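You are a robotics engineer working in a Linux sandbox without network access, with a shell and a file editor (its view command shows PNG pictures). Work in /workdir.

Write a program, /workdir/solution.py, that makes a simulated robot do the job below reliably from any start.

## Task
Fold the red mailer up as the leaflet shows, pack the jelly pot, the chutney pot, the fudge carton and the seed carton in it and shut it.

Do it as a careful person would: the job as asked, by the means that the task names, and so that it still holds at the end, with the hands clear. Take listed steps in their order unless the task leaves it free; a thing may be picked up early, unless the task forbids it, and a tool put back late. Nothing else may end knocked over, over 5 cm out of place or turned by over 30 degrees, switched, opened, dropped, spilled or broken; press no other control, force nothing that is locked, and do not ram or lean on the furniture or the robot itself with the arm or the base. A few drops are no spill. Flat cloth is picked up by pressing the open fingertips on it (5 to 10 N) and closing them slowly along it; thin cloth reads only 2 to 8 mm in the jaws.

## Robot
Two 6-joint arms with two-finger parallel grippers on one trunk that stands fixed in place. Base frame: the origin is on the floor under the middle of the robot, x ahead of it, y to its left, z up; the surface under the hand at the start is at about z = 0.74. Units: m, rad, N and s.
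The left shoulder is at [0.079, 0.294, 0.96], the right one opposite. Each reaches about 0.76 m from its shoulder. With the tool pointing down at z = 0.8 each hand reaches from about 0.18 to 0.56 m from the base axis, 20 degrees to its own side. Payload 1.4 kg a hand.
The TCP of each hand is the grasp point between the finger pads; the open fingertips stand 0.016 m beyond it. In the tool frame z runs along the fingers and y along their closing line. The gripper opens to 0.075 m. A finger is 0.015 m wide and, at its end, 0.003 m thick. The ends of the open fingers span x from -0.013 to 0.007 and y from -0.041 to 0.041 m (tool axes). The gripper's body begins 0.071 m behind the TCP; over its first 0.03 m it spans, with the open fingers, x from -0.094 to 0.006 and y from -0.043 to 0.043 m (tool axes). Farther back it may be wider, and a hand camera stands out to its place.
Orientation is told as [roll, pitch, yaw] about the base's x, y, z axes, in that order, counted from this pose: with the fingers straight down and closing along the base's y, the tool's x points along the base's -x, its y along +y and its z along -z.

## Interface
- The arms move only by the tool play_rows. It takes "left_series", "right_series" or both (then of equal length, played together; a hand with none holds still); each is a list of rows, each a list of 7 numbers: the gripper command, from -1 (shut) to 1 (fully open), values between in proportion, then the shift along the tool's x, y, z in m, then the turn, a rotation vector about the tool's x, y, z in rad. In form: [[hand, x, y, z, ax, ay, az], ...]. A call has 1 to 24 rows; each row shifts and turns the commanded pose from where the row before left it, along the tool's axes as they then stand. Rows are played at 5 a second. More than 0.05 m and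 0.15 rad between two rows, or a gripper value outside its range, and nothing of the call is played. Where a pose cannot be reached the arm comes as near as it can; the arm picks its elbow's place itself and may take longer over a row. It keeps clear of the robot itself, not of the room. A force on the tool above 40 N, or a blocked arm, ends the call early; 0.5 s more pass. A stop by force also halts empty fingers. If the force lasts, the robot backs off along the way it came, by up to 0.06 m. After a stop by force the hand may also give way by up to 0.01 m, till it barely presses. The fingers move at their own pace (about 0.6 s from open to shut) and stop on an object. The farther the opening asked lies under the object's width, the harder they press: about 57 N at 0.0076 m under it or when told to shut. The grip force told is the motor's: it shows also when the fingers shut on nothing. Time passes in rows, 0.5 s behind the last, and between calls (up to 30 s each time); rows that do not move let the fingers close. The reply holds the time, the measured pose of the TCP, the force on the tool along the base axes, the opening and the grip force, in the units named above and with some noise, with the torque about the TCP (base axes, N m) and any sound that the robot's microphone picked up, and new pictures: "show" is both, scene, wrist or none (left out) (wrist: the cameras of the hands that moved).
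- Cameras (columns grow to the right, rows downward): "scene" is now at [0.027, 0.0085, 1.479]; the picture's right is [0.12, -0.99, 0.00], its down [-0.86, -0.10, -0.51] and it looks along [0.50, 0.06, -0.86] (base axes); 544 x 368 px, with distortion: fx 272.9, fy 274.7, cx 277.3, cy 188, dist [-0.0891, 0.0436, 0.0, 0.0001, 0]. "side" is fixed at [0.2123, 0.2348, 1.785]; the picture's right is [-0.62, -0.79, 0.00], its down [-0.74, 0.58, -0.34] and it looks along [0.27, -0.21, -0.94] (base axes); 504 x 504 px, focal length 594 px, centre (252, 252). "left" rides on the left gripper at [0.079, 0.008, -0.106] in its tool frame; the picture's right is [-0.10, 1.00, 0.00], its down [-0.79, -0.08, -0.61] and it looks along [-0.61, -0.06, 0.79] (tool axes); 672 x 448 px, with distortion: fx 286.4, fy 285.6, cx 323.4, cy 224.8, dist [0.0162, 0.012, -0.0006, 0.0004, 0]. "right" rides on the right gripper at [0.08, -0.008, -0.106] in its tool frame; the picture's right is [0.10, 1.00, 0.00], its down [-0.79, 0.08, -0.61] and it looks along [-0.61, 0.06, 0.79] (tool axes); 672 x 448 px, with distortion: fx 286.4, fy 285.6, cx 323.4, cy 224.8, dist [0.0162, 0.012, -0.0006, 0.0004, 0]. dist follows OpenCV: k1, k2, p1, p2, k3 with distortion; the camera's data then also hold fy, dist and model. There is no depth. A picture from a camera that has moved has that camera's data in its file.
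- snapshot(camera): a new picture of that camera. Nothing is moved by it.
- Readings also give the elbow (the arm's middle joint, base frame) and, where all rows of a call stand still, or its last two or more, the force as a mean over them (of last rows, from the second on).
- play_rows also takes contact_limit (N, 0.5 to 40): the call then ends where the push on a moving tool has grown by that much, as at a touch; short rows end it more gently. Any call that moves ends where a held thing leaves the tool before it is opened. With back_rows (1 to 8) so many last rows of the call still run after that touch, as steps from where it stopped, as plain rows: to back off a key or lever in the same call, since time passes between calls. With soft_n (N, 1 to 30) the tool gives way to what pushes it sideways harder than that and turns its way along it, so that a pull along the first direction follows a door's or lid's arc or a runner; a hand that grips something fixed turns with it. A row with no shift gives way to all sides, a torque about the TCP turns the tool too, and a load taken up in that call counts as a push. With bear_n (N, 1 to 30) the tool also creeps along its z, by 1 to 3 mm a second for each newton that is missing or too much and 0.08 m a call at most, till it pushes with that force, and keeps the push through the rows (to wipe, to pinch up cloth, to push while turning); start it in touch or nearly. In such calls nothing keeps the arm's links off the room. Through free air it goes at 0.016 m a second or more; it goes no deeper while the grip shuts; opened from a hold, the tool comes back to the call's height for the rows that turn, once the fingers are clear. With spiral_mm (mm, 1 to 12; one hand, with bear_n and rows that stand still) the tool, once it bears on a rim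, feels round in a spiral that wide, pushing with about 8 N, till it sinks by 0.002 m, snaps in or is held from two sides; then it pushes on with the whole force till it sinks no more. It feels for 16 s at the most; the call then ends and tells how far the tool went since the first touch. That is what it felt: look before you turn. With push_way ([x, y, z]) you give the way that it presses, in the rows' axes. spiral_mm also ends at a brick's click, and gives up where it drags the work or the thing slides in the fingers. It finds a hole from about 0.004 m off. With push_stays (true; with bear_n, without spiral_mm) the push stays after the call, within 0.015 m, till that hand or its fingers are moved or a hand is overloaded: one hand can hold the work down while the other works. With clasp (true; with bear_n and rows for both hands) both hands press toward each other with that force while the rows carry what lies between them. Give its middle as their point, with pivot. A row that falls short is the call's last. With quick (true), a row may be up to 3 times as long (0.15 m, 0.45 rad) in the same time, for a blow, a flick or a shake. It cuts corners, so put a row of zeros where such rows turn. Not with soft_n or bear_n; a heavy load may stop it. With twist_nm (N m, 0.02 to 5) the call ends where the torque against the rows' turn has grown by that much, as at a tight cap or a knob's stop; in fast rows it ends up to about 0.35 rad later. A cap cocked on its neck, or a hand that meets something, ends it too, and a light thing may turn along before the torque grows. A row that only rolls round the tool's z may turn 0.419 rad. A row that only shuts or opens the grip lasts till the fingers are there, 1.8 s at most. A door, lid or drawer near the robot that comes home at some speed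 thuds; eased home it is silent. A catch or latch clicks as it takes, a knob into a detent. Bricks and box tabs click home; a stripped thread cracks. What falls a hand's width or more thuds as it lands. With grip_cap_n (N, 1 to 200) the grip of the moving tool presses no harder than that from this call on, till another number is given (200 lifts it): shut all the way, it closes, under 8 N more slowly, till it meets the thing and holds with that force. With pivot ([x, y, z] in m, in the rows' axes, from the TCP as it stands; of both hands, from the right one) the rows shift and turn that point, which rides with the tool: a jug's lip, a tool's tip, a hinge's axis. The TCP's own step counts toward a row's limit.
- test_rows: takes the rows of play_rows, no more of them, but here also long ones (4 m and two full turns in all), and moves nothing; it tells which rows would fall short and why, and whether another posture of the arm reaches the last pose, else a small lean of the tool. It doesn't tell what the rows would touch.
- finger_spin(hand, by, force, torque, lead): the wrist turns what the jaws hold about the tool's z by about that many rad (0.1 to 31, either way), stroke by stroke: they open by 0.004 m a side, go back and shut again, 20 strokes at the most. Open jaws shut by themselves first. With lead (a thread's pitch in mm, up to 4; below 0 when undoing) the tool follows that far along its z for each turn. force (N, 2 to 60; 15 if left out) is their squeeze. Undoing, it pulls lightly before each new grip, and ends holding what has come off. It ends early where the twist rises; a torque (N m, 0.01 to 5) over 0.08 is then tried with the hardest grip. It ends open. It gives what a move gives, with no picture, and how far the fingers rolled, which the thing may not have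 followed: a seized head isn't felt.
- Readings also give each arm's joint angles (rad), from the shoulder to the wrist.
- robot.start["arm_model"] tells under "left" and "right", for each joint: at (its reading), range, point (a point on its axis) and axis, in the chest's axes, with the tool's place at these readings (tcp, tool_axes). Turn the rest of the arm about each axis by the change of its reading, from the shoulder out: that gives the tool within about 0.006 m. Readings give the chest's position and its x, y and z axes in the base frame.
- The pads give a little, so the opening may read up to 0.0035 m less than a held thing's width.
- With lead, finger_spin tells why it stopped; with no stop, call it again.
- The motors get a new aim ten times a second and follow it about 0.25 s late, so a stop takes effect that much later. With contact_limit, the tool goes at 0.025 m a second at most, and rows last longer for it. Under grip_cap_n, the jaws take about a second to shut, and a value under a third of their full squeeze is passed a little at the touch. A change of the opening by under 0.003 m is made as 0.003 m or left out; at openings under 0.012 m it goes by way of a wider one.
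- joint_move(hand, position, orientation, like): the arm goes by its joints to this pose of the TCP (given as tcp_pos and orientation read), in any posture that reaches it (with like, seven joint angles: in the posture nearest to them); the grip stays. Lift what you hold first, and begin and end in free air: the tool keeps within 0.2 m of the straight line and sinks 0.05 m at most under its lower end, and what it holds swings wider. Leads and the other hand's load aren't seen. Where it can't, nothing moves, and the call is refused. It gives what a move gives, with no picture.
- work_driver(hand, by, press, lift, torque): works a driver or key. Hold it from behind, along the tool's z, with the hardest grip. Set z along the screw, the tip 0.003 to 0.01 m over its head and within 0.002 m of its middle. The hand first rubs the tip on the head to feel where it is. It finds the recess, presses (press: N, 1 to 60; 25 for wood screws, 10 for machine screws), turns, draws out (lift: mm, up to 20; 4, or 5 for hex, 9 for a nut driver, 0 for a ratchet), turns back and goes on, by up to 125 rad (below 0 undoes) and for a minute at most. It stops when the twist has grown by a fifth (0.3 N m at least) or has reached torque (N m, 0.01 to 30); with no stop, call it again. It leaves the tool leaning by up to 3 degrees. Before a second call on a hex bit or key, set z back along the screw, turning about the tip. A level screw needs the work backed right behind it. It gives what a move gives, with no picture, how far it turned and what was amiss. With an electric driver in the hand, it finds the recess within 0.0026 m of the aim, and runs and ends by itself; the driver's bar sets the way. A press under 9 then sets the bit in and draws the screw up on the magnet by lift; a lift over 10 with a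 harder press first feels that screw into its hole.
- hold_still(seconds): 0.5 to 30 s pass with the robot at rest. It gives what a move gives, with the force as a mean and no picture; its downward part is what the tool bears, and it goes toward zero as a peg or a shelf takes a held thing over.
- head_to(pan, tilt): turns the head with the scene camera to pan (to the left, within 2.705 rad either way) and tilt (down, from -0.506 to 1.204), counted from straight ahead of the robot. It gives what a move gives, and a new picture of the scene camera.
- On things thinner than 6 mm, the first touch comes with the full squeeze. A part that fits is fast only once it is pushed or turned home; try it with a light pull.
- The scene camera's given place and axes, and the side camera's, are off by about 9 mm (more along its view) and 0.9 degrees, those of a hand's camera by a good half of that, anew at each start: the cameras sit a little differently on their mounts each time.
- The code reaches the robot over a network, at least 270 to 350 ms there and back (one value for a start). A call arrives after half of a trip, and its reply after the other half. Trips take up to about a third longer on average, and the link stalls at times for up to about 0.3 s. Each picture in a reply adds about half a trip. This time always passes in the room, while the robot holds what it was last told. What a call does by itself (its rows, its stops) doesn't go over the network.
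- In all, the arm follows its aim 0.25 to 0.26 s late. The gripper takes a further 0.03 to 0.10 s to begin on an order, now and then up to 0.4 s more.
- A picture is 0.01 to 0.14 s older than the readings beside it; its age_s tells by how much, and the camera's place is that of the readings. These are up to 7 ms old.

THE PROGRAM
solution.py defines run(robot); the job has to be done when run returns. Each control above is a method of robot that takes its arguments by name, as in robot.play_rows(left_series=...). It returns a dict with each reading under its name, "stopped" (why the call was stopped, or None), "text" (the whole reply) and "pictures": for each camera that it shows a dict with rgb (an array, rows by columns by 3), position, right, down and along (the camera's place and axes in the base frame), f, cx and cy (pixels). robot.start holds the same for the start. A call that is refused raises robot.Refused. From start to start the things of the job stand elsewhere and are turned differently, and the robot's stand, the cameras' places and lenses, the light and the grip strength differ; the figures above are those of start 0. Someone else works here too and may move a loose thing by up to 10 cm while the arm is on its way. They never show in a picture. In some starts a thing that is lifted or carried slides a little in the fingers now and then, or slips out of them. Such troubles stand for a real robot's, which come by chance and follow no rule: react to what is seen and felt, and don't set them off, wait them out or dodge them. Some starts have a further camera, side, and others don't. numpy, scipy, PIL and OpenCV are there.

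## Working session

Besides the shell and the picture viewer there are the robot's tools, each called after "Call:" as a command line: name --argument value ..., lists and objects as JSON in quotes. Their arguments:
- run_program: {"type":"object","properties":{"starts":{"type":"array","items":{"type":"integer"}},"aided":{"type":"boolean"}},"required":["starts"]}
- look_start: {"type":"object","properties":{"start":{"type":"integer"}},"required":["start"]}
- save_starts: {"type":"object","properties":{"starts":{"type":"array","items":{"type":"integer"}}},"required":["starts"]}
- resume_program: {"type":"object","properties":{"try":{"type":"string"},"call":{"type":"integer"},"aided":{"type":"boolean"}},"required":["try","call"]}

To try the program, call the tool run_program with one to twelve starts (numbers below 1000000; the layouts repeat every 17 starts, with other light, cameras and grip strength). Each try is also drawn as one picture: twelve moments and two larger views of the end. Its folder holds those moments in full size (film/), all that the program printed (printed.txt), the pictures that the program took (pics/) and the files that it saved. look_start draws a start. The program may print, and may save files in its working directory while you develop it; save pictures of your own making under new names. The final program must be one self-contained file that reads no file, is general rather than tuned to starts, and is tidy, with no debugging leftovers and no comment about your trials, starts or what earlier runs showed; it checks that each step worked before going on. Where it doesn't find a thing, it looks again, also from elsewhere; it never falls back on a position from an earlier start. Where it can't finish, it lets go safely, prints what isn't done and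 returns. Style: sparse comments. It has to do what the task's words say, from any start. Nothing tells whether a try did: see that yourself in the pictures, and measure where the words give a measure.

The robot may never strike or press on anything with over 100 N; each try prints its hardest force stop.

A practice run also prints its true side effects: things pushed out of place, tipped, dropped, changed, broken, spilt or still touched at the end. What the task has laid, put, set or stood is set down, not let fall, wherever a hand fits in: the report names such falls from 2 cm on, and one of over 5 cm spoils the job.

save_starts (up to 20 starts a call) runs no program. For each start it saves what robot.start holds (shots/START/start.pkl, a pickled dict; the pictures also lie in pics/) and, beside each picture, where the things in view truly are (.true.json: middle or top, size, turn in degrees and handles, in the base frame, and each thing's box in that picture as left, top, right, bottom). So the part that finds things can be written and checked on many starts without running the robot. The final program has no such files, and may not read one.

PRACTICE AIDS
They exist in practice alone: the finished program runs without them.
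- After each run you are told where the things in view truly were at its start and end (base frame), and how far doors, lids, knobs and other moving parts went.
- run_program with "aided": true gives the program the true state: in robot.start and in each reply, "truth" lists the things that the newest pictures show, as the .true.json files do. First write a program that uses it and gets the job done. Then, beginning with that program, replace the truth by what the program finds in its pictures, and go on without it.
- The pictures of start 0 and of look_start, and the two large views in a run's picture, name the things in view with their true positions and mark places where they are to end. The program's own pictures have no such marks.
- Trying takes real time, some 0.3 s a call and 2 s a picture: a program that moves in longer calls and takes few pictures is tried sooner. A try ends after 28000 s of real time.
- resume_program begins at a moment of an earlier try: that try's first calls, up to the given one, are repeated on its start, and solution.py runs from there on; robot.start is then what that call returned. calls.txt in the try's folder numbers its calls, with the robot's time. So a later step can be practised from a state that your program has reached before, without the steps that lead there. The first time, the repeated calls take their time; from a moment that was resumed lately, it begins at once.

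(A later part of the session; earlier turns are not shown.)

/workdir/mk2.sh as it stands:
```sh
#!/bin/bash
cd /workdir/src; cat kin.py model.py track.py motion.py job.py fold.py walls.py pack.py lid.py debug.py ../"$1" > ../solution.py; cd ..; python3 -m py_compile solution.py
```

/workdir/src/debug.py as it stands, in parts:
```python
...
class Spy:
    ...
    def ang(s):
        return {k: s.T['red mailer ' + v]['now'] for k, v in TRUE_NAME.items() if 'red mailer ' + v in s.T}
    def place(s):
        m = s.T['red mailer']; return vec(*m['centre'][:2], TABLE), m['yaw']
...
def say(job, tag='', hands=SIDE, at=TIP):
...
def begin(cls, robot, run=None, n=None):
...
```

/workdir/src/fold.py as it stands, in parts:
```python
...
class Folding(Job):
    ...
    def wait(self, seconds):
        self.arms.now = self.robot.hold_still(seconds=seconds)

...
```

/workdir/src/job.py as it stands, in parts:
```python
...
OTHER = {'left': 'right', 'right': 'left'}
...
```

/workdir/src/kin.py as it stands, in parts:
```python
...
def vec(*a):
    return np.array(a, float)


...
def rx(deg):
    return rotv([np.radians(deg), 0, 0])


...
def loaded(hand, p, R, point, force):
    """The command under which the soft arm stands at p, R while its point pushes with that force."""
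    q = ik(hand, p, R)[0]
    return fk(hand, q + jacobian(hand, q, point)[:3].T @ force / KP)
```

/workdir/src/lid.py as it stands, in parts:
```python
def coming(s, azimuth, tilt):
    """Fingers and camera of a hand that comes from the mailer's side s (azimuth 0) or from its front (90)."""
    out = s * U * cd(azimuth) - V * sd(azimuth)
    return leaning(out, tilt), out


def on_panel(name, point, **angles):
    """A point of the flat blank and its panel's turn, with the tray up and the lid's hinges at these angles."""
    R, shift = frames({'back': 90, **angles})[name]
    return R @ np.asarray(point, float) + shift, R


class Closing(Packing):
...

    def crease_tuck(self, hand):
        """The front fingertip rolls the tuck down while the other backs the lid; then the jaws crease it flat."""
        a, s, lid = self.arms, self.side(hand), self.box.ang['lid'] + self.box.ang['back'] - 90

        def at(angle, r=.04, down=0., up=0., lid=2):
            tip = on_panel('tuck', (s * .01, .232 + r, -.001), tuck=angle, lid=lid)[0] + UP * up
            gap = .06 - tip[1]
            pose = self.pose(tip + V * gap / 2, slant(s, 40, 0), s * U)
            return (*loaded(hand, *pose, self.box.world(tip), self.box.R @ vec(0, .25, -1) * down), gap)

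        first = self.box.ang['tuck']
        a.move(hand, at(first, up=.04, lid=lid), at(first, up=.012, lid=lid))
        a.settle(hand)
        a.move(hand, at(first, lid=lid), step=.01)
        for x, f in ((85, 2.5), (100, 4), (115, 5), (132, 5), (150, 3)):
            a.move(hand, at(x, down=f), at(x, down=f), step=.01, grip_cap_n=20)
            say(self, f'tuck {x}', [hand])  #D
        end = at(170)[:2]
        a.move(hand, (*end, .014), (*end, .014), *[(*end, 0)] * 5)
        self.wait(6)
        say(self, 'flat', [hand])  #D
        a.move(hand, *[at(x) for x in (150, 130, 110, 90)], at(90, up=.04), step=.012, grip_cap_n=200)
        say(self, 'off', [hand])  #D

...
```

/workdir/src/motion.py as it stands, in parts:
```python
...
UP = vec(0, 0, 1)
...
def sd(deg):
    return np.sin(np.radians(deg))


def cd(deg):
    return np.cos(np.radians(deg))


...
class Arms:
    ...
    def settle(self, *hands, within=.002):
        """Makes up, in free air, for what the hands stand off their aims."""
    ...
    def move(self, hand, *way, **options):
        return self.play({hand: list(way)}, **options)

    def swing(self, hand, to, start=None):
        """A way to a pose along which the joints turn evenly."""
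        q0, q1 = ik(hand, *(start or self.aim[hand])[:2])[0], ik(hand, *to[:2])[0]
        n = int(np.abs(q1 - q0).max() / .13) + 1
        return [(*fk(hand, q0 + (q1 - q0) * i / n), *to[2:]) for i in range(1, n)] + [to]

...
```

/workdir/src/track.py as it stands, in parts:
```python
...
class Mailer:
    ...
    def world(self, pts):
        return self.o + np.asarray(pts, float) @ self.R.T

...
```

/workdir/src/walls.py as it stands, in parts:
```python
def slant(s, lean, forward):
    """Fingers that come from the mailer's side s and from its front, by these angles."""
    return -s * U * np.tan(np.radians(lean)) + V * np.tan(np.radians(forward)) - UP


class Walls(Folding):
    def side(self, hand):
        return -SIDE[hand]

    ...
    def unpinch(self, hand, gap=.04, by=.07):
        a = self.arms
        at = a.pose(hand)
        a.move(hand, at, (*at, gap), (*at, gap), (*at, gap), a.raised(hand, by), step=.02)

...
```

```bash
cd /workdir
python3 - <<'E'
s=open('/workdir/src/lid.py').read()
i=s.index('    def crease_tuck')
s=s[:i]+'''    def fork(self, hand, lid, tuck, inward=0., closing=0., wider=0., up=0., r=.035):
        """The open hand with its front fingertip on the tuck flap and its rear one on the lid."""
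        s, pitch = self.side(hand), .55 * max(lid, 0)
        tip = on_panel('tuck', (s * .01, .232 + r, -.001), tuck=tuck, lid=lid)[0] + UP * up
        gap = (r * sd(tuck) + .003) / cd(lid - pitch)
        turn = rx(pitch)
        pose = self.pose(tip + turn @ V * (gap - wider) / 2, turn @ slant(s, 35, 0), s * U)
        push = rx(lid) @ (inward * vec(0, .3, -.95) - closing * V)
        return (*loaded(hand, *pose, self.box.world(tip), self.box.R @ push), gap + wider)

    def shut(self, hand):
        a, s, other = self.arms, self.side(hand), OTHER[hand]
        lid, tuck = self.box.ang['lid'] + self.box.ang['back'] - 90, self.box.ang['tuck']

        def stop(u, v, z):
            return (*self.pose(vec(-s * u, v, z), *coming(-s, -12, 35)), 0)

        a.move(other, *a.swing(other, stop(.2, .05, .09)))
        a.move(hand, self.fork(hand, lid, tuck, up=.04, r=.04), self.fork(hand, lid, tuck, up=.012, r=.04))
        a.settle(hand)
        a.move(hand, self.fork(hand, lid, tuck, r=.04), step=.01)
        for x in ((2, 85, 2.5), (2, 100, 4.5), (2, 112, 6), (15, 112, 6, 2), (32, 112, 6, 2.5), (48, 112, 6, 2.5)):
            a.move(hand, self.fork(hand, *x), step=.01)
            say(self, f'fork {x}', [hand])  #D
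        a.move(other, stop(.12, .1, .06), stop(0, .085, .04), stop(0, .066, .035), step=.02)
        say(self, 'stop', [other])  #D
        for x in ((57, 112, 6.5, 2.5), (64, 112, 6.5, 2.5), (71, 112, 6.5, 2.5)):
            a.move(hand, self.fork(hand, *x), step=.008)
            say(self, f'fork {x}')  #D
        a.move(hand, *[self.fork(hand, 72, 112, 2, 3, w) for w in (.01, .02, .03, .03)])
        say(self, 'wide')  #D
        self.robot.snapshot(camera=hand)  #D
        for x in ((80, 112, 0, 4, .03), (90, 112, 0, 5, .03), (90, 112, 0, 12, .03)):
            a.move(hand, self.fork(hand, *x), step=.008)
            say(self, f'fork {x}', [hand])  #D
        self.wait(3)
        a.move(hand, self.fork(hand, 90, 112, wider=.03), self.fork(hand, 88, 112, wider=.03, up=.02), self.fork(hand, 88, 112, wider=.03, up=.09), step=.01)
        say(self, 'off', [hand])  #D
        a.move(other, stop(0, .085, .04), stop(.05, .09, .12))
'''
open('/workdir/src/lid.py','w').write(s)
E
cat > exp/x17.py <<'E'


class T(Closing):
    def look(s):
        s.box = Mailer(*s.robot.place(), s.robot.ang())
def run(robot):
    j = begin(T, robot, '052_start9', 18); a = j.arms; j.look()
    j.unpinch('left', .03, .04); a.move('left', j.pose(vec(-.15, -.07, .12), slant(-1, 45, 0), -U)); j.look()
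    j.shut('right'); j.wait(5); j.robot.snapshot(camera='scene'); j.look(); say(j, 'end')
E
./mk2.sh exp/x17.py
```

```text
(no output)
```

Call:
resume_program --try "runs/052_start9" --call 345 --aided true

```text
start 9: the program ran to its end; ended at 793 s after 27 calls; force stops 0; side effects: gift mailer lid is still touched; picture: runs/053_start9/film.png
truly, at the start (base frame, m): red mailer middle [0.377, -0.114, 0.741], turned -80.0 degrees; jelly pot middle [0.328, 0.328, 0.756], turned -15.0 degrees; red mailer inside top [0.381, -0.114, 0.743], turned -80.0 degrees; chutney pot middle [0.538, 0.393, 0.756], turned 62.0 degrees; fudge carton middle [0.326, -0.467, 0.75], turned 87.0 degrees; seed carton middle [0.398, -0.538, 0.749], turned -38.0 degrees; red mailer left front ear middle [0.27, -0.005, 0.741], turned to -0.0 degrees (shut 90.0, open 0.0); red mailer left wall top middle [0.349, 0.048, 0.741], turned to 0.0 degrees (shut 90.0, open 0.0); red mailer left inner wall middle [0.343, 0.079, 0.741], turned to 0.0 degrees (shut 90.0, open 0.0); red mailer left outer wall middle [0.354, 0.016, 0.741], turned to -0.0 degrees (shut 90.0, open 0.0); red mailer front wall middle [0.291, -0.13, 0.741], turned to 0.0 degrees (shut 90.0, open 0.0); red mailer left back ear middle [0.441, 0.025, 0.741], turned to 0.0 degrees (shut 90.0, open 0.0); red mailer right front ear middle [0.314, -0.253, 0.741], turned to -0.0 degrees (shut 90.0, open 0.0); red mailer right outer wall middle [0.4, -0.245, 0.741], turned to -0.0 degrees (shut 90.0, open 0.0); red mailer right wall top middle [0.406, -0.277, 0.741], turned to 0.0 degrees (shut 90.0, open 0.0); red mailer right inner wall middle [0.412, -0.308, 0.741], turned to 0.0 degrees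 (shut 90.0, open 0.0)
truly, at the end (base frame, m): red mailer middle [0.409, -0.013, 0.741], turned -90.0 degrees; jelly pot middle [0.436, 0.029, 0.759], turned -82.0 degrees; red mailer inside top [0.413, -0.013, 0.743], turned -90.0 degrees; chutney pot middle [0.388, 0.034, 0.759], turned 55.0 degrees; fudge carton middle [0.408, -0.072, 0.753], turned 177.0 degrees; seed carton middle [0.412, -0.019, 0.752], turned 1.0 degrees; red mailer tuck flap middle [0.368, -0.013, 0.878], turned to 68.8 degrees (shut 90.0, open 0.0); red mailer lid middle [0.43, -0.013, 0.843], turned to 39.2 degrees (shut 90.0, open 0.0); red mailer right lid wing middle [0.413, -0.101, 0.83], turned to 99.6 degrees (shut 90.0, open 0.0); red mailer front wall middle [0.35, -0.013, 0.77], turned to 89.4 degrees (shut 90.0, open 0.0); red mailer right wall top middle [0.41, -0.113, 0.799], turned to 91.5 degrees (shut 90.0, open 0.0); red mailer left lid wing middle [0.412, 0.077, 0.83], turned to 95.4 degrees (shut 90.0, open 0.0); red mailer right front ear middle [0.376, -0.113, 0.769], turned to 89.5 degrees (shut 90.0, open 0.0); red mailer right inner wall middle [0.41, -0.109, 0.771], turned to 87.8 degrees (shut 90.0, open 0.0); red mailer right outer wall middle [0.41, -0.117, 0.771], turned to 89.5 degrees (shut 90.0, open 0.0); red mailer back wall middle [0.467, -0.013, 0.771], turned to 91.3 degrees (shut 90.0, open 0.0)
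truly, parts that move: red mailer left front ear turns from 90 (shut) to 0 (open) degrees: -0 at the start, -0 to 89.5 on the way, 89.5 at the end; red mailer left wall top turns from 90 (shut) to 0 (open) degrees: 0 at the start, 0 to 81.5 on the way, 81.5 at the end; red mailer left inner wall turns from 90 (shut) to 0 (open) degrees: 0 at the start, 0 to 98.1 on the way, 97.7 at the end; red mailer left outer wall turns from 90 (shut) to 0 (open) degrees: -0 at the start, -0 to 89.6 on the way, 89.6 at the end; red mailer front wall turns from 90 (shut) to 0 (open) degrees: 0 at the start, 0 to 91.3 on the way, 89.4 at the end; red mailer left back ear turns from 90 (shut) to 0 (open) degrees: 0 at the start, 0 to 0 on the way, 0 at the end; red mailer right front ear turns from 90 (shut) to 0 (open) degrees: -0 at the start, -0 to 89.5 on the way, 89.5 at the end; red mailer right outer wall turns from 90 (shut) to 0 (open) degrees: -0 at the start, -0 to 89.5 on the way, 89.5 at the end
#8 fork (2, 85, 2.5) r[  8  48 180] F[ 0.1  0.  -2.8] g37 | M[0 0 1] y0 t0 | lid=-3 tuck=92
#9 fork (2, 100, 4.5) r[ 10  50 170] F[-0.2  0.7 -4.8] g37 | M[0 0 1] y0 t0 | tuck=106
#10 fork (2, 112, 6) r[ 10  52 164] F[-1.2  1.7 -7.6] g37 | M[0 0 1] y0 t0 | tuck=116
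#11 fork (15, 112, 6, 2) r[ 10  21 152] F[ 0.1  1.2 -5.4] g35 | M[1 2 1] y0 t0 | lid=14
#12 fork (32, 112, 6, 2.5) r[  9   4 143] F[-1.5  3.1 -7.9] g35 | M[1 2 1] y0 t0 | lid=25
#13 fork (48, 112, 6, 2.5) r[  8  -4 128] F[-1.4  3.6 -6.6] g38 | M[-1  9  1] y0 t0 | lid=37
#14 stop l[-1 75 40] F[-0.1 -1.1 -0.2] g0 | M[-1  9  1] y0 t0 | 
#15 fork (57, 112, 6.5, 2.5) l[-2 75 39] F[-0.1 -1.1  0.1] g0 r[  8 -13 114] F[-0.1  3.  -4.1] g38 | M[-1  9  1] y0 t0 | lid=46
#16 fork (64, 112, 6.5, 2.5) l[-2 76 39] F[-0.1 -1.4  0.3] g0 r[  7 -18  98] F[ 1.6  1.4 -1.1] g39 | M[-1 10  1] y0 t0 | lid=56
#17 fork (71, 112, 6.5, 2.5) l[-2 80 39] F[-0.2 -2.   1.1] g0 r[  8 -19  86] F[ 1.7  0.9 -0.3] g42 | M[-1 14  1] y0 t0 | lid=64 tuck=112
#18 wide l[-3 79 39] F[-0.  -1.9  1. ] g0 r[  6 -20  89] F[ 2.8 -6.9 -0.2] g71 | M[-1 14  2] y0 t0 | lid=50 tuck=69
#20 fork (80, 112, 0, 4, 0.03) r[  3 -18  89] F[-2.5 -0.2 -9.9] g73 | M[-1 13  1] y0 t0 | front=91 lid=48
#21 fork (90, 112, 0, 5, 0.03) r[ -3 -13  88] F[ -3.1   2.8 -12.9] g73 | M[-3 16  1] y-1 t0 | 
  >>#22 ['stopped in row 8 (right hand): the arm was blocked (hand on something outside); the commanded pose is now the measured one']
#22 fork (90, 112, 0, 12, 0.03) r[ -2  -8 101] F[-0.3  0.4 -0.3] g74 | M[-3 16  1] y-1 t0 | lid=45
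#24 off r[ 13 -44 111] F[ 6.3 -9.9 12.4] g74 | M[  7 -16   1] y0 t0 | front=89 lid=39
#27 end l[-61 116 124] F[-2.  -2.8  6.1] g0 r[  5 -28 112] F[ 5.9 -9.3 11.8] g74 | M[0 0 1] y0 t0 |
```

```bash
cd /workdir && python3 - <<'E'
s=open('/workdir/src/lid.py').read()
s=s.replace("(15, 112, 6, 2), (32, 112, 6, 2.5), (48, 112, 6, 2.5))","(15, 112, 5.5, 2.5), (32, 112, 4.5, 3.2), (48, 112, 3.5, 3.2))")
s=s.replace("stop(0, .066, .035), step=.02)","stop(0, .063, .035), step=.02)")
s=s.replace("((57, 112, 6.5, 2.5), (64, 112, 6.5, 2.5), (71, 112, 6.5, 2.5))","((57, 112, 3.5, 3.2), (64, 112, 3.5, 3.5), (71, 112, 3.5, 3.5), (75, 112, 3.5, 3.5))")
s=s.replace("self.fork(hand, 72, 112, 2, 3, w)","self.fork(hand, 75, 112, 1, 3.5, w)")
s=s.replace("(90, 112, 0, 12, .03)","(90, 112, 0, 8, .03)")
open('/workdir/src/lid.py','w').write(s)
E
./mk2.sh exp/x17.py
```

```text
(no output)
```

Call:
resume_program --try "runs/052_start9" --call 345 --aided true

```text
start 9: the program ran to its end; ended at 790 s after 26 calls; force stops 0; side effects: none; picture: runs/054_start9/film.png
truly, at the start (base frame, m): red mailer middle [0.377, -0.114, 0.741], turned -80.0 degrees; jelly pot middle [0.328, 0.328, 0.756], turned -15.0 degrees; red mailer inside top [0.381, -0.114, 0.743], turned -80.0 degrees; chutney pot middle [0.538, 0.393, 0.756], turned 62.0 degrees; fudge carton middle [0.326, -0.467, 0.75], turned 87.0 degrees; seed carton middle [0.398, -0.538, 0.749], turned -38.0 degrees; red mailer left front ear middle [0.27, -0.005, 0.741], turned to -0.0 degrees (shut 90.0, open 0.0); red mailer left wall top middle [0.349, 0.048, 0.741], turned to 0.0 degrees (shut 90.0, open 0.0); red mailer left inner wall middle [0.343, 0.079, 0.741], turned to 0.0 degrees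 (shut 90.0, open 0.0); red mailer left outer wall middle [0.354, 0.016, 0.741], turned to -0.0 degrees (shut 90.0, open 0.0); red mailer front wall middle [0.291, -0.13, 0.741], turned to 0.0 degrees (shut 90.0, open 0.0); red mailer left back ear middle [0.441, 0.025, 0.741], turned to 0.0 degrees (shut 90.0, open 0.0); red mailer right front ear middle [0.314, -0.253, 0.741], turned to -0.0 degrees (shut 90.0, open 0.0); red mailer right outer wall middle [0.4, -0.245, 0.741], turned to -0.0 degrees (shut 90.0, open 0.0); red mailer right wall top middle [0.406, -0.277, 0.741], turned to 0.0 degrees (shut 90.0, open 0.0); red mailer right inner wall middle [0.412, -0.308, 0.741], turned to 0.0 degrees (shut 90.0, open 0.0)
truly, at the end (base frame, m): red mailer middle [0.435, -0.01, 0.741], turned -88.0 degrees; jelly pot middle [0.459, 0.033, 0.759], turned -80.0 degrees; red mailer inside top [0.439, -0.01, 0.743], turned -88.0 degrees; chutney pot middle [0.41, 0.037, 0.759], turned 56.0 degrees; fudge carton middle [0.433, -0.069, 0.753], turned 178.0 degrees; seed carton middle [0.437, -0.016, 0.752], turned 2.0 degrees; red mailer tuck flap middle [0.377, -0.013, 0.858], turned to 58.3 degrees (shut 90.0, open 0.0); red mailer lid middle [0.446, -0.01, 0.833], turned to 52.6 degrees (shut 90.0, open 0.0); red mailer front wall middle [0.376, -0.013, 0.77], turned to 90.8 degrees (shut 90.0, open 0.0); red mailer left lid wing middle [0.429, 0.079, 0.817], turned to 95.4 degrees (shut 90.0, open 0.0); red mailer right lid wing middle [0.437, -0.099, 0.817], turned to 99.6 degrees (shut 90.0, open 0.0); red mailer left wall top middle [0.431, 0.09, 0.8], turned to 81.6 degrees (shut 90.0, open 0.0); red mailer back wall middle [0.493, -0.008, 0.771], turned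 to 91.2 degrees (shut 90.0, open 0.0); red mailer right wall top middle [0.439, -0.111, 0.799], turned to 91.5 degrees (shut 90.0, open 0.0); red mailer left inner wall middle [0.431, 0.086, 0.772], turned to 97.6 degrees (shut 90.0, open 0.0); red mailer left outer wall middle [0.431, 0.093, 0.771], turned to 89.6 degrees (shut 90.0, open 0.0)
truly, parts that move: red mailer left front ear turns from 90 (shut) to 0 (open) degrees: -0 at the start, -0 to 89.5 on the way, 89.5 at the end; red mailer left wall top turns from 90 (shut) to 0 (open) degrees: 0 at the start, 0 to 81.6 on the way, 81.6 at the end; red mailer left inner wall turns from 90 (shut) to 0 (open) degrees: 0 at the start, 0 to 97.7 on the way, 97.6 at the end; red mailer left outer wall turns from 90 (shut) to 0 (open) degrees: -0 at the start, -0 to 89.6 on the way, 89.6 at the end; red mailer front wall turns from 90 (shut) to 0 (open) degrees: 0 at the start, 0 to 91 on the way, 90.8 at the end; red mailer left back ear turns from 90 (shut) to 0 (open) degrees: 0 at the start, 0 to 89.5 on the way, 89.5 at the end; red mailer right front ear turns from 90 (shut) to 0 (open) degrees: -0 at the start, -0 to 89.5 on the way, 89.5 at the end; red mailer right outer wall turns from 90 (shut) to 0 (open) degrees: -0 at the start, -0 to 89.5 on the way, 89.5 at the end
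#6 fork (2, 85, 2.5) r[  9  48 180] F[-0.5  0.5 -3.7] g37 | M[0 0 1] y0 t0 | lid=-5 tuck=93
#7 fork (2, 100, 4.5) r[ 10  52 175] F[-1.7  1.4 -7.4] g37 | M[0 0 1] y0 t0 | lid=-6 tuck=101
#8 fork (2, 112, 6) r[ 10  65 171] F[-0.7  0.  -6.8] g37 | M[0 0 1] y0 t0 | lid=-13 tuck=112
#9 fork (15, 112, 5.5, 2.5) r[  8  40 172] F[-1.7  0.1 -9.1] g37 | M[0 0 1] y0 t0 | lid=-1 tuck=107
#10 fork (32, 112, 4.5, 3.2) r[  8  20 167] F[ -4.1   2.7 -12.3] g37 | M[0 0 1] y0 t0 | lid=10
#11 fork (48, 112, 3.5, 3.2) r[  6  15 162] F[ -5.5   3.9 -13. ] g37 | M[0 0 1] y0 t0 | lid=12 tuck=116
#12 stop l[-7 91 47] F[ 1.7 -2.3 -3.8] g0 | M[0 1 1] y0 t0 | lid=18 tuck=111
#13 fork (57, 112, 3.5, 3.2) l[-10  88  45] F[ 2.  -2.2 -2.9] g0 r[ -1   6 152] F[ -6.2   6.5 -13.7] g41 | M[-5 11  1] y1 t0 | lid=24
#14 fork (64, 112, 3.5, 3.5) l[-17  84  40] F[ 2.3 -2.6 -0.1] g0 r[ -4   3 144] F[ -4.8   5.4 -12.8] g41 | M[-8 20  1] y2 t0 | lid=30 tuck=109
#15 fork (71, 112, 3.5, 3.5) l[-17  86  40] F[ 2.3 -2.8  0.2] g0 r[ -3   5 141] F[ -5.3   6.3 -13.4] g41 | M[-8 20  2] y2 t0 | tuck=114
#16 fork (75, 112, 3.5, 3.5) l[-17  89  40] F[ 2.1 -3.3  0.8] g0 r[-15  -2 132] F[ -4.1   6.9 -13.4] g44 | M[-10  23   1] y1 t0 | lid=38 tuck=110
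#17 wide l[-4 78 41] F[ 0.1 -2.3  2.2] g0 r[  9 -46  57] F[ 2.  -2.4 -0.3] g73 | M[ 4 13  1] y3 t0 | lid=78 tuck=67
#19 fork (80, 112, 0, 4, 0.03) r[ 13 -45  45] F[ 2.1 -3.8 -0.4] g73 | M[ 4 12  1] y3 t0 | front=90 lid=84 tuck=61
#20 fork (90, 112, 0, 5, 0.03) r[  9 -35  39] F[-0.9  0.7 -6.9] g73 | M[ 4 12  1] y3 t0 | 
#21 fork (90, 112, 0, 8, 0.03) r[ 11 -36  37] F[-0.2 -0.4 -8.8] g73 | M[ 4 12  1] y3 t0 | tuck=56
#23 off r[ 11 -37 127] F[ 3.5 -5.9  5.3] g72 | M[ 4 11  1] y2 t0 | lid=53 tuck=58
#26 end l[-53  80 121] F[-0.3 -0.   1.9] g0 r[  5 -47 128] F[ 3.1 -5.7  5. ] g72 | M[0 0 1] y0 t0 |
```

```bash
cd /workdir && ls src exp runs | head -120 && wc -l src/*.py
```

```text
exp:
e1.py
e10.py
e11.py
e12.py
e13.py
e2.py
e3.py
e4.py
e5.py
e6.py
e7.py
e8.py
e9.py
x1.py
x10.py
x11.py
x12.py
x13.py
x14.py
x15.py
x16.py
x17.py
x2.py
x3.py
x4.py
x5.py
x6.py
x7.py
x8.py
x9.py

runs:
002_start1
003_start1
004_start1
005_start1
006_start1
007_start1
008_start1
009_start1
010_start1
011_start1
012_start1
013_start1
014_start1
015_start14
016_start1
017_start1
018_start9
019_start9
020_start9
021_start9
022_start9
023_start12
023_start3
023_start4
023_start5
024_start9
025_start9
026_start9
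027_start9
028_start9
029_start9
030_start9
031_start9
032_start9
033_start9
034_start9
035_start9
036_start9
037_start9
038_start9
039_start9
040_start9
041_start9
042_start9
043_start9
044_start9
045_start9
046_start9
047_start9
048_start9
049_start9
050_start9
051_start9
052_start9
053_start9
054_start9

src:
debug.py
fold.py
job.py
kin.py
lid.py
model.py
motion.py
pack.py
track.py
walls.py
xlib.py
   77 src/debug.py
  126 src/fold.py
   92 src/job.py
   94 src/kin.py
  113 src/lid.py
  144 src/model.py
  127 src/motion.py
   68 src/pack.py
  205 src/track.py
  143 src/walls.py
   84 src/xlib.py
 1273 total
```

```bash
cd /workdir && cat src/lid.py && cat exp/x17.py && cat src/debug.py
```

```text
def coming(s, azimuth, tilt):
    """Fingers and camera of a hand that comes from the mailer's side s (azimuth 0) or from its front (90)."""
    out = s * U * cd(azimuth) - V * sd(azimuth)
    return leaning(out, tilt), out


def on_panel(name, point, **angles):
    """A point of the flat blank and its panel's turn, with the tray up and the lid's hinges at these angles."""
    R, shift = frames({'back': 90, **angles})[name]
    return R @ np.asarray(point, float) + shift, R


class Closing(Packing):
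    def hold_front(self, hand):
        s = self.side(hand)
        self.pinch(hand, vec(s * .048, -.061, .037), slant(s, 45, 0), s * U, gap=.03, force=8)

    def tuck_grip(self, hand, lid=0, tuck=0, out=0., down=0, lean=38):
        s = self.side(hand)
        along = vec(-s * sd(lean), -cd(lean), 0)
        tip, R = on_panel('tuck', vec(s * .028, .256, CARD / 2) - along * out, lid=lid, tuck=tuck)
        return loaded(hand, *self.pose(tip, R @ along, s * U), self.box.world(tip), self.box.R @ vec(0, sd(lid) * .8, -1) * down)

    def hold_tuck(self, hand):
        a, lid = self.arms, self.box.ang['lid'] + self.box.ang['back'] - 90
        a.move(hand, *a.swing(hand, (*self.tuck_grip(hand, 0, 25, .12), .05)), (*self.tuck_grip(hand, lid, 0, .06), .05))
        a.settle(hand)
        at = self.tuck_grip(hand, lid)
        a.move(hand, at, (*at, .012), (*at, .012), (*at, 0), (*at, 0), (*at, 0), self.tuck_grip(hand, down=5), step=.02)
        say(self, 'tuck held', [hand])  #D

    def let_tuck_go(self, hand, lid=0, tuck=0):
        a = self.arms
        at = a.pose(hand)
        a.move(hand, at, *[(*at, .04)] * 3, self.tuck_grip(hand, lid, tuck, .07), step=.02)

    def wing(self, hand, upto, hold):
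        a, s = self.arms, self.side(hand)

        def at(angle, r=.037, force=0., up=0.):
            tip, R = on_panel('lid', (s * (.092 + r * cd(angle) + .005 * sd(angle)), .183, CARD / 2 + r * sd(angle) - .005 * cd(angle)))
            azimuth = np.interp(angle, (-35, -8, 0, 30, 60, 90, 120, 150), (-14, -8, -14, -8, 10, 30, 50, 65))
            push = self.box.R @ R @ vec(-s * sd(angle), 0, cd(angle)) * force
            return (*loaded(hand, *self.pose(tip + UP * up, *coming(s, azimuth, 50)), self.box.world(tip), push), 0)

        a.move(hand, *a.swing(hand, at(-8, .11)), at(-25, .08), at(-35))
        a.settle(hand)
        for x in (0, 30, 60, 90, 120, upto):
            a.move(hand, at(x - 15, force=3.5 * (x > 0)), at(x, force=3.5), step=.012)
            say(self, f'wing {x}')  #D
        self.wait(hold)
        a.move(hand, at(120, force=1), at(90), at(60), at(50, .07), at(50, .11, up=.03), step=.02)
        say(self, 'off', [hand])  #D

    def behind_lid(self, hand, angle, d=.09, force=0., off=.005):
        s = self.side(hand)
        tip, R = on_panel('lid', (0, .1172 + d, -off), lid=angle)
        pose = self.pose(tip, *coming(s, np.interp(angle, (0, 45, 90), (-14, -5, 15)), np.interp(angle, (0, 90), (48, 30))))
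        return (*loaded(hand, *pose, self.box.world(tip), self.box.R @ (R @ UP * force)), 0)

    def turn_tuck(self, hand):
        """Turns the held tuck flap over; the lid leans back to add to what the wrist can turn."""
        a = self.arms
        for lid, tuck in ((0, 30), (-8, 65), (-22, 97), (-35, 112), (-45, 124)):
            a.move(hand, self.tuck_grip(hand, lid, tuck, down=2))
            say(self, f'turn {lid} {tuck}', [hand])  #D
        self.wait(6)
        a.move(hand, *[self.tuck_grip(hand, lid, tuck, down=1) for lid, tuck in ((-30, 105), (-10, 84), (3, 74))])
        say(self, 'back', [hand])  #D
        self.let_tuck_go(hand, 0, 72)
        say(self, 'let go', [hand])  #D

    def fork(self, hand, lid, tuck, inward=0., closing=0., wider=0., up=0., r=.035):
        """The open hand with its front fingertip on the tuck flap and its rear one on the lid."""
        s, pitch = self.side(hand), .55 * max(lid, 0)
        tip = on_panel('tuck', (s * .01, .232 + r, -.001), tuck=tuck, lid=lid)[0] + UP * up
        gap = (r * sd(tuck) + .003) / cd(lid - pitch)
        turn = rx(pitch)
        pose = self.pose(tip + turn @ V * (gap - wider) / 2, turn @ slant(s, 35, 0), s * U)
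        push = rx(lid) @ (inward * vec(0, .3, -.95) - closing * V)
        return (*loaded(hand, *pose, self.box.world(tip), self.box.R @ push), gap + wider)

    def shut(self, hand):
        a, s, other = self.arms, self.side(hand), OTHER[hand]
        lid, tuck = self.box.ang['lid'] + self.box.ang['back'] - 90, self.box.ang['tuck']

        def stop(u, v, z):
            return (*self.pose(vec(-s * u, v, z), *coming(-s, -12, 35)), 0)

        a.move(other, *a.swing(other, stop(.2, .05, .09)))
        a.move(hand, self.fork(hand, lid, tuck, up=.04, r=.04), self.fork(hand, lid, tuck, up=.012, r=.04))
        a.settle(hand)
        a.move(hand, self.fork(hand, lid, tuck, r=.04), step=.01)
        for x in ((2, 85, 2.5), (2, 100, 4.5), (2, 112, 6), (15, 112, 5.5, 2.5), (32, 112, 4.5, 3.2), (48, 112, 3.5, 3.2)):
            a.move(hand, self.fork(hand, *x), step=.01)
            say(self, f'fork {x}', [hand])  #D
        a.move(other, stop(.12, .1, .06), stop(0, .085, .04), stop(0, .063, .035), step=.02)
        say(self, 'stop', [other])  #D
        for x in ((57, 112, 3.5, 3.2), (64, 112, 3.5, 3.5), (71, 112, 3.5, 3.5), (75, 112, 3.5, 3.5)):
            a.move(hand, self.fork(hand, *x), step=.008)
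            say(self, f'fork {x}')  #D
        a.move(hand, *[self.fork(hand, 75, 112, 1, 3.5, w) for w in (.01, .02, .03, .03)])
        say(self, 'wide')  #D
        self.robot.snapshot(camera=hand)  #D
        for x in ((80, 112, 0, 4, .03), (90, 112, 0, 5, .03), (90, 112, 0, 8, .03)):
            a.move(hand, self.fork(hand, *x), step=.008)
            say(self, f'fork {x}', [hand])  #D
        self.wait(3)
        a.move(hand, self.fork(hand, 90, 112, wider=.03), self.fork(hand, 88, 112, wider=.03, up=.02), self.fork(hand, 88, 112, wider=.03, up=.09), step=.01)
        say(self, 'off', [hand])  #D
        a.move(other, stop(0, .085, .04), stop(.05, .09, .12))


class T(Closing):
    def look(s):
        s.box = Mailer(*s.robot.place(), s.robot.ang())
def run(robot):
    j = begin(T, robot, '052_start9', 18); a = j.arms; j.look()
    j.unpinch('left', .03, .04); a.move('left', j.pose(vec(-.15, -.07, .12), slant(-1, 45, 0), -U)); j.look()
    j.shut('right'); j.wait(5); j.robot.snapshot(camera='scene'); j.look(); say(j, 'end')


import time, pickle
np.set_printoptions(precision=3, suppress=True, linewidth=200)
STD = ('t:', 'left_', 'right_', 'chest', 'head', 'left joints', 'right joints', 'stops so far')
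TRUE_NAME = {'front': 'front wall', 'back': 'back wall', 'lid': 'lid', 'tuck': 'tuck flap'}
for _n, _s in (('R', 'right'), ('L', 'left')):
    for _a, _b in (('fear', 'front ear'), ('bear', 'back ear'), ('outer', 'outer wall'), ('top', 'wall top'), ('inner', 'inner wall'), ('wing', 'lid wing')):
        TRUE_NAME[_a + _n] = _s + ' ' + _b


class Spy:
    """Wraps the robot: logs replies and keeps the truth."""
    def __init__(s, robot):
        s._r = robot; s.start = robot.start; s.Refused = robot.Refused; s.T = {}; s.fresh = set(); s.n = 0; s.t = 0; s.job = None; s.told = {}
        s.note(robot.start, 'start')
    def note(s, r, name):
        if r.get('truth') is not None:
            s.fresh = set()
            for t in r['truth']: s.T[t['name']] = t; s.fresh.add(t['name'])
        s.t = r.get('t', s.t)
        with open('log.pkl', 'ab') as f: pickle.dump(dict(n=s.n, call=name, r=dict(r)), f)
        if s.job:
            a = s.job.arms; keep = {k: (v.__dict__ if isinstance(v, Mailer) else v) for k, v in s.job.__dict__.items() if k not in ('robot', 'arms')}
            with open('state.pkl', 'ab') as f: pickle.dump(dict(t=s.t, n=s.n, arms=(a.aim, a.sent, a.lead, a.gap), T=s.T, job=keep), f)
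    def __getattr__(s, name):
        f = getattr(s._r, name)
        def g(**kw):
            r = f(**kw); s.n += 1; s.note(r, name)
            if name in ('play_rows', 'hold_still'):
                extra = [l[:150] for l in r['text'].split('\n') if l and not l.startswith(STD)]
                if extra: print(f'  >>#{s.n}', extra)
            return r
        return g
    def ang(s):
        return {k: s.T['red mailer ' + v]['now'] for k, v in TRUE_NAME.items() if 'red mailer ' + v in s.T}
    def place(s):
        m = s.T['red mailer']; return vec(*m['centre'][:2], TABLE), m['yaw']
    def angles(s):
        old, s.told = getattr(s, 'told', {}), dict(getattr(s, 'told', {}))
        new = {k: a for k, a in s.ang().items() if abs(a - old.get(k, 0)) > 1.4}; s.told.update(new)
        return ' '.join(f"{k}={a:.0f}" for k, a in new.items())


def say(job, tag='', hands=SIDE, at=TIP):
    s, a, m = job.robot, job.arms, job.box
    o = f'#{s.n} {tag} '
    for h in hands:
        o += f"{h[0]}{np.round(m.local(a.point(h, at)) * 1e3).astype(int)} F{np.round(m.R.T @ a.push(h), 1)} g{a.opening(h) * 1e3:.0f} "
    if 'red mailer' in s.T:
        t = s.T['red mailer']
        o += f"| M{np.round(m.local(vec(*t['centre'])) * 1e3).astype(int)} y{wrap(t['yaw'] - m.yaw, 180):.0f} t{t['tilt']} | {s.angles()}"
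    print(o)


def fingers(job, hand, tag=''):
    a, m, s = job.arms, job.box, job.robot
    g = a.opening(hand) / 2 + .0015
    print(f'#{s.n} {tag}', *[np.round(m.local(a.point(hand, vec(.005, k * g, .016))) * 1e3).astype(int) for k in (1, -1)], 'F', np.round(m.R.T @ a.push(hand), 1),
          {k: v for k, v in s.ang().items() if abs(v) > .4}, np.round(m.local(vec(*s.T['red mailer']['centre'])) * 1e3).astype(int))


def begin(cls, robot, run=None, n=None):
    j = cls(Spy(robot)); j.robot.job = j
    if run:
        with open(f'/workdir/runs/{run}/state.pkl', 'rb') as f:
            while f.peek(1):
                d = pickle.load(f)
                if d['n'] == n:
                    j.arms.aim, j.arms.sent, j.arms.lead, j.arms.gap = d['arms']; j.robot.T = {**d['T'], **j.robot.T}
                    for k, v in d['job'].items():
                        if isinstance(v, dict) and 'yaw' in v and 'ang' in v: v = Mailer(v['o'], v['yaw'], v['ang'])
                        setattr(j, k, v)
                    j.robot.angles()
                    return j
        print('STATE NOT FOUND')
    return j
```

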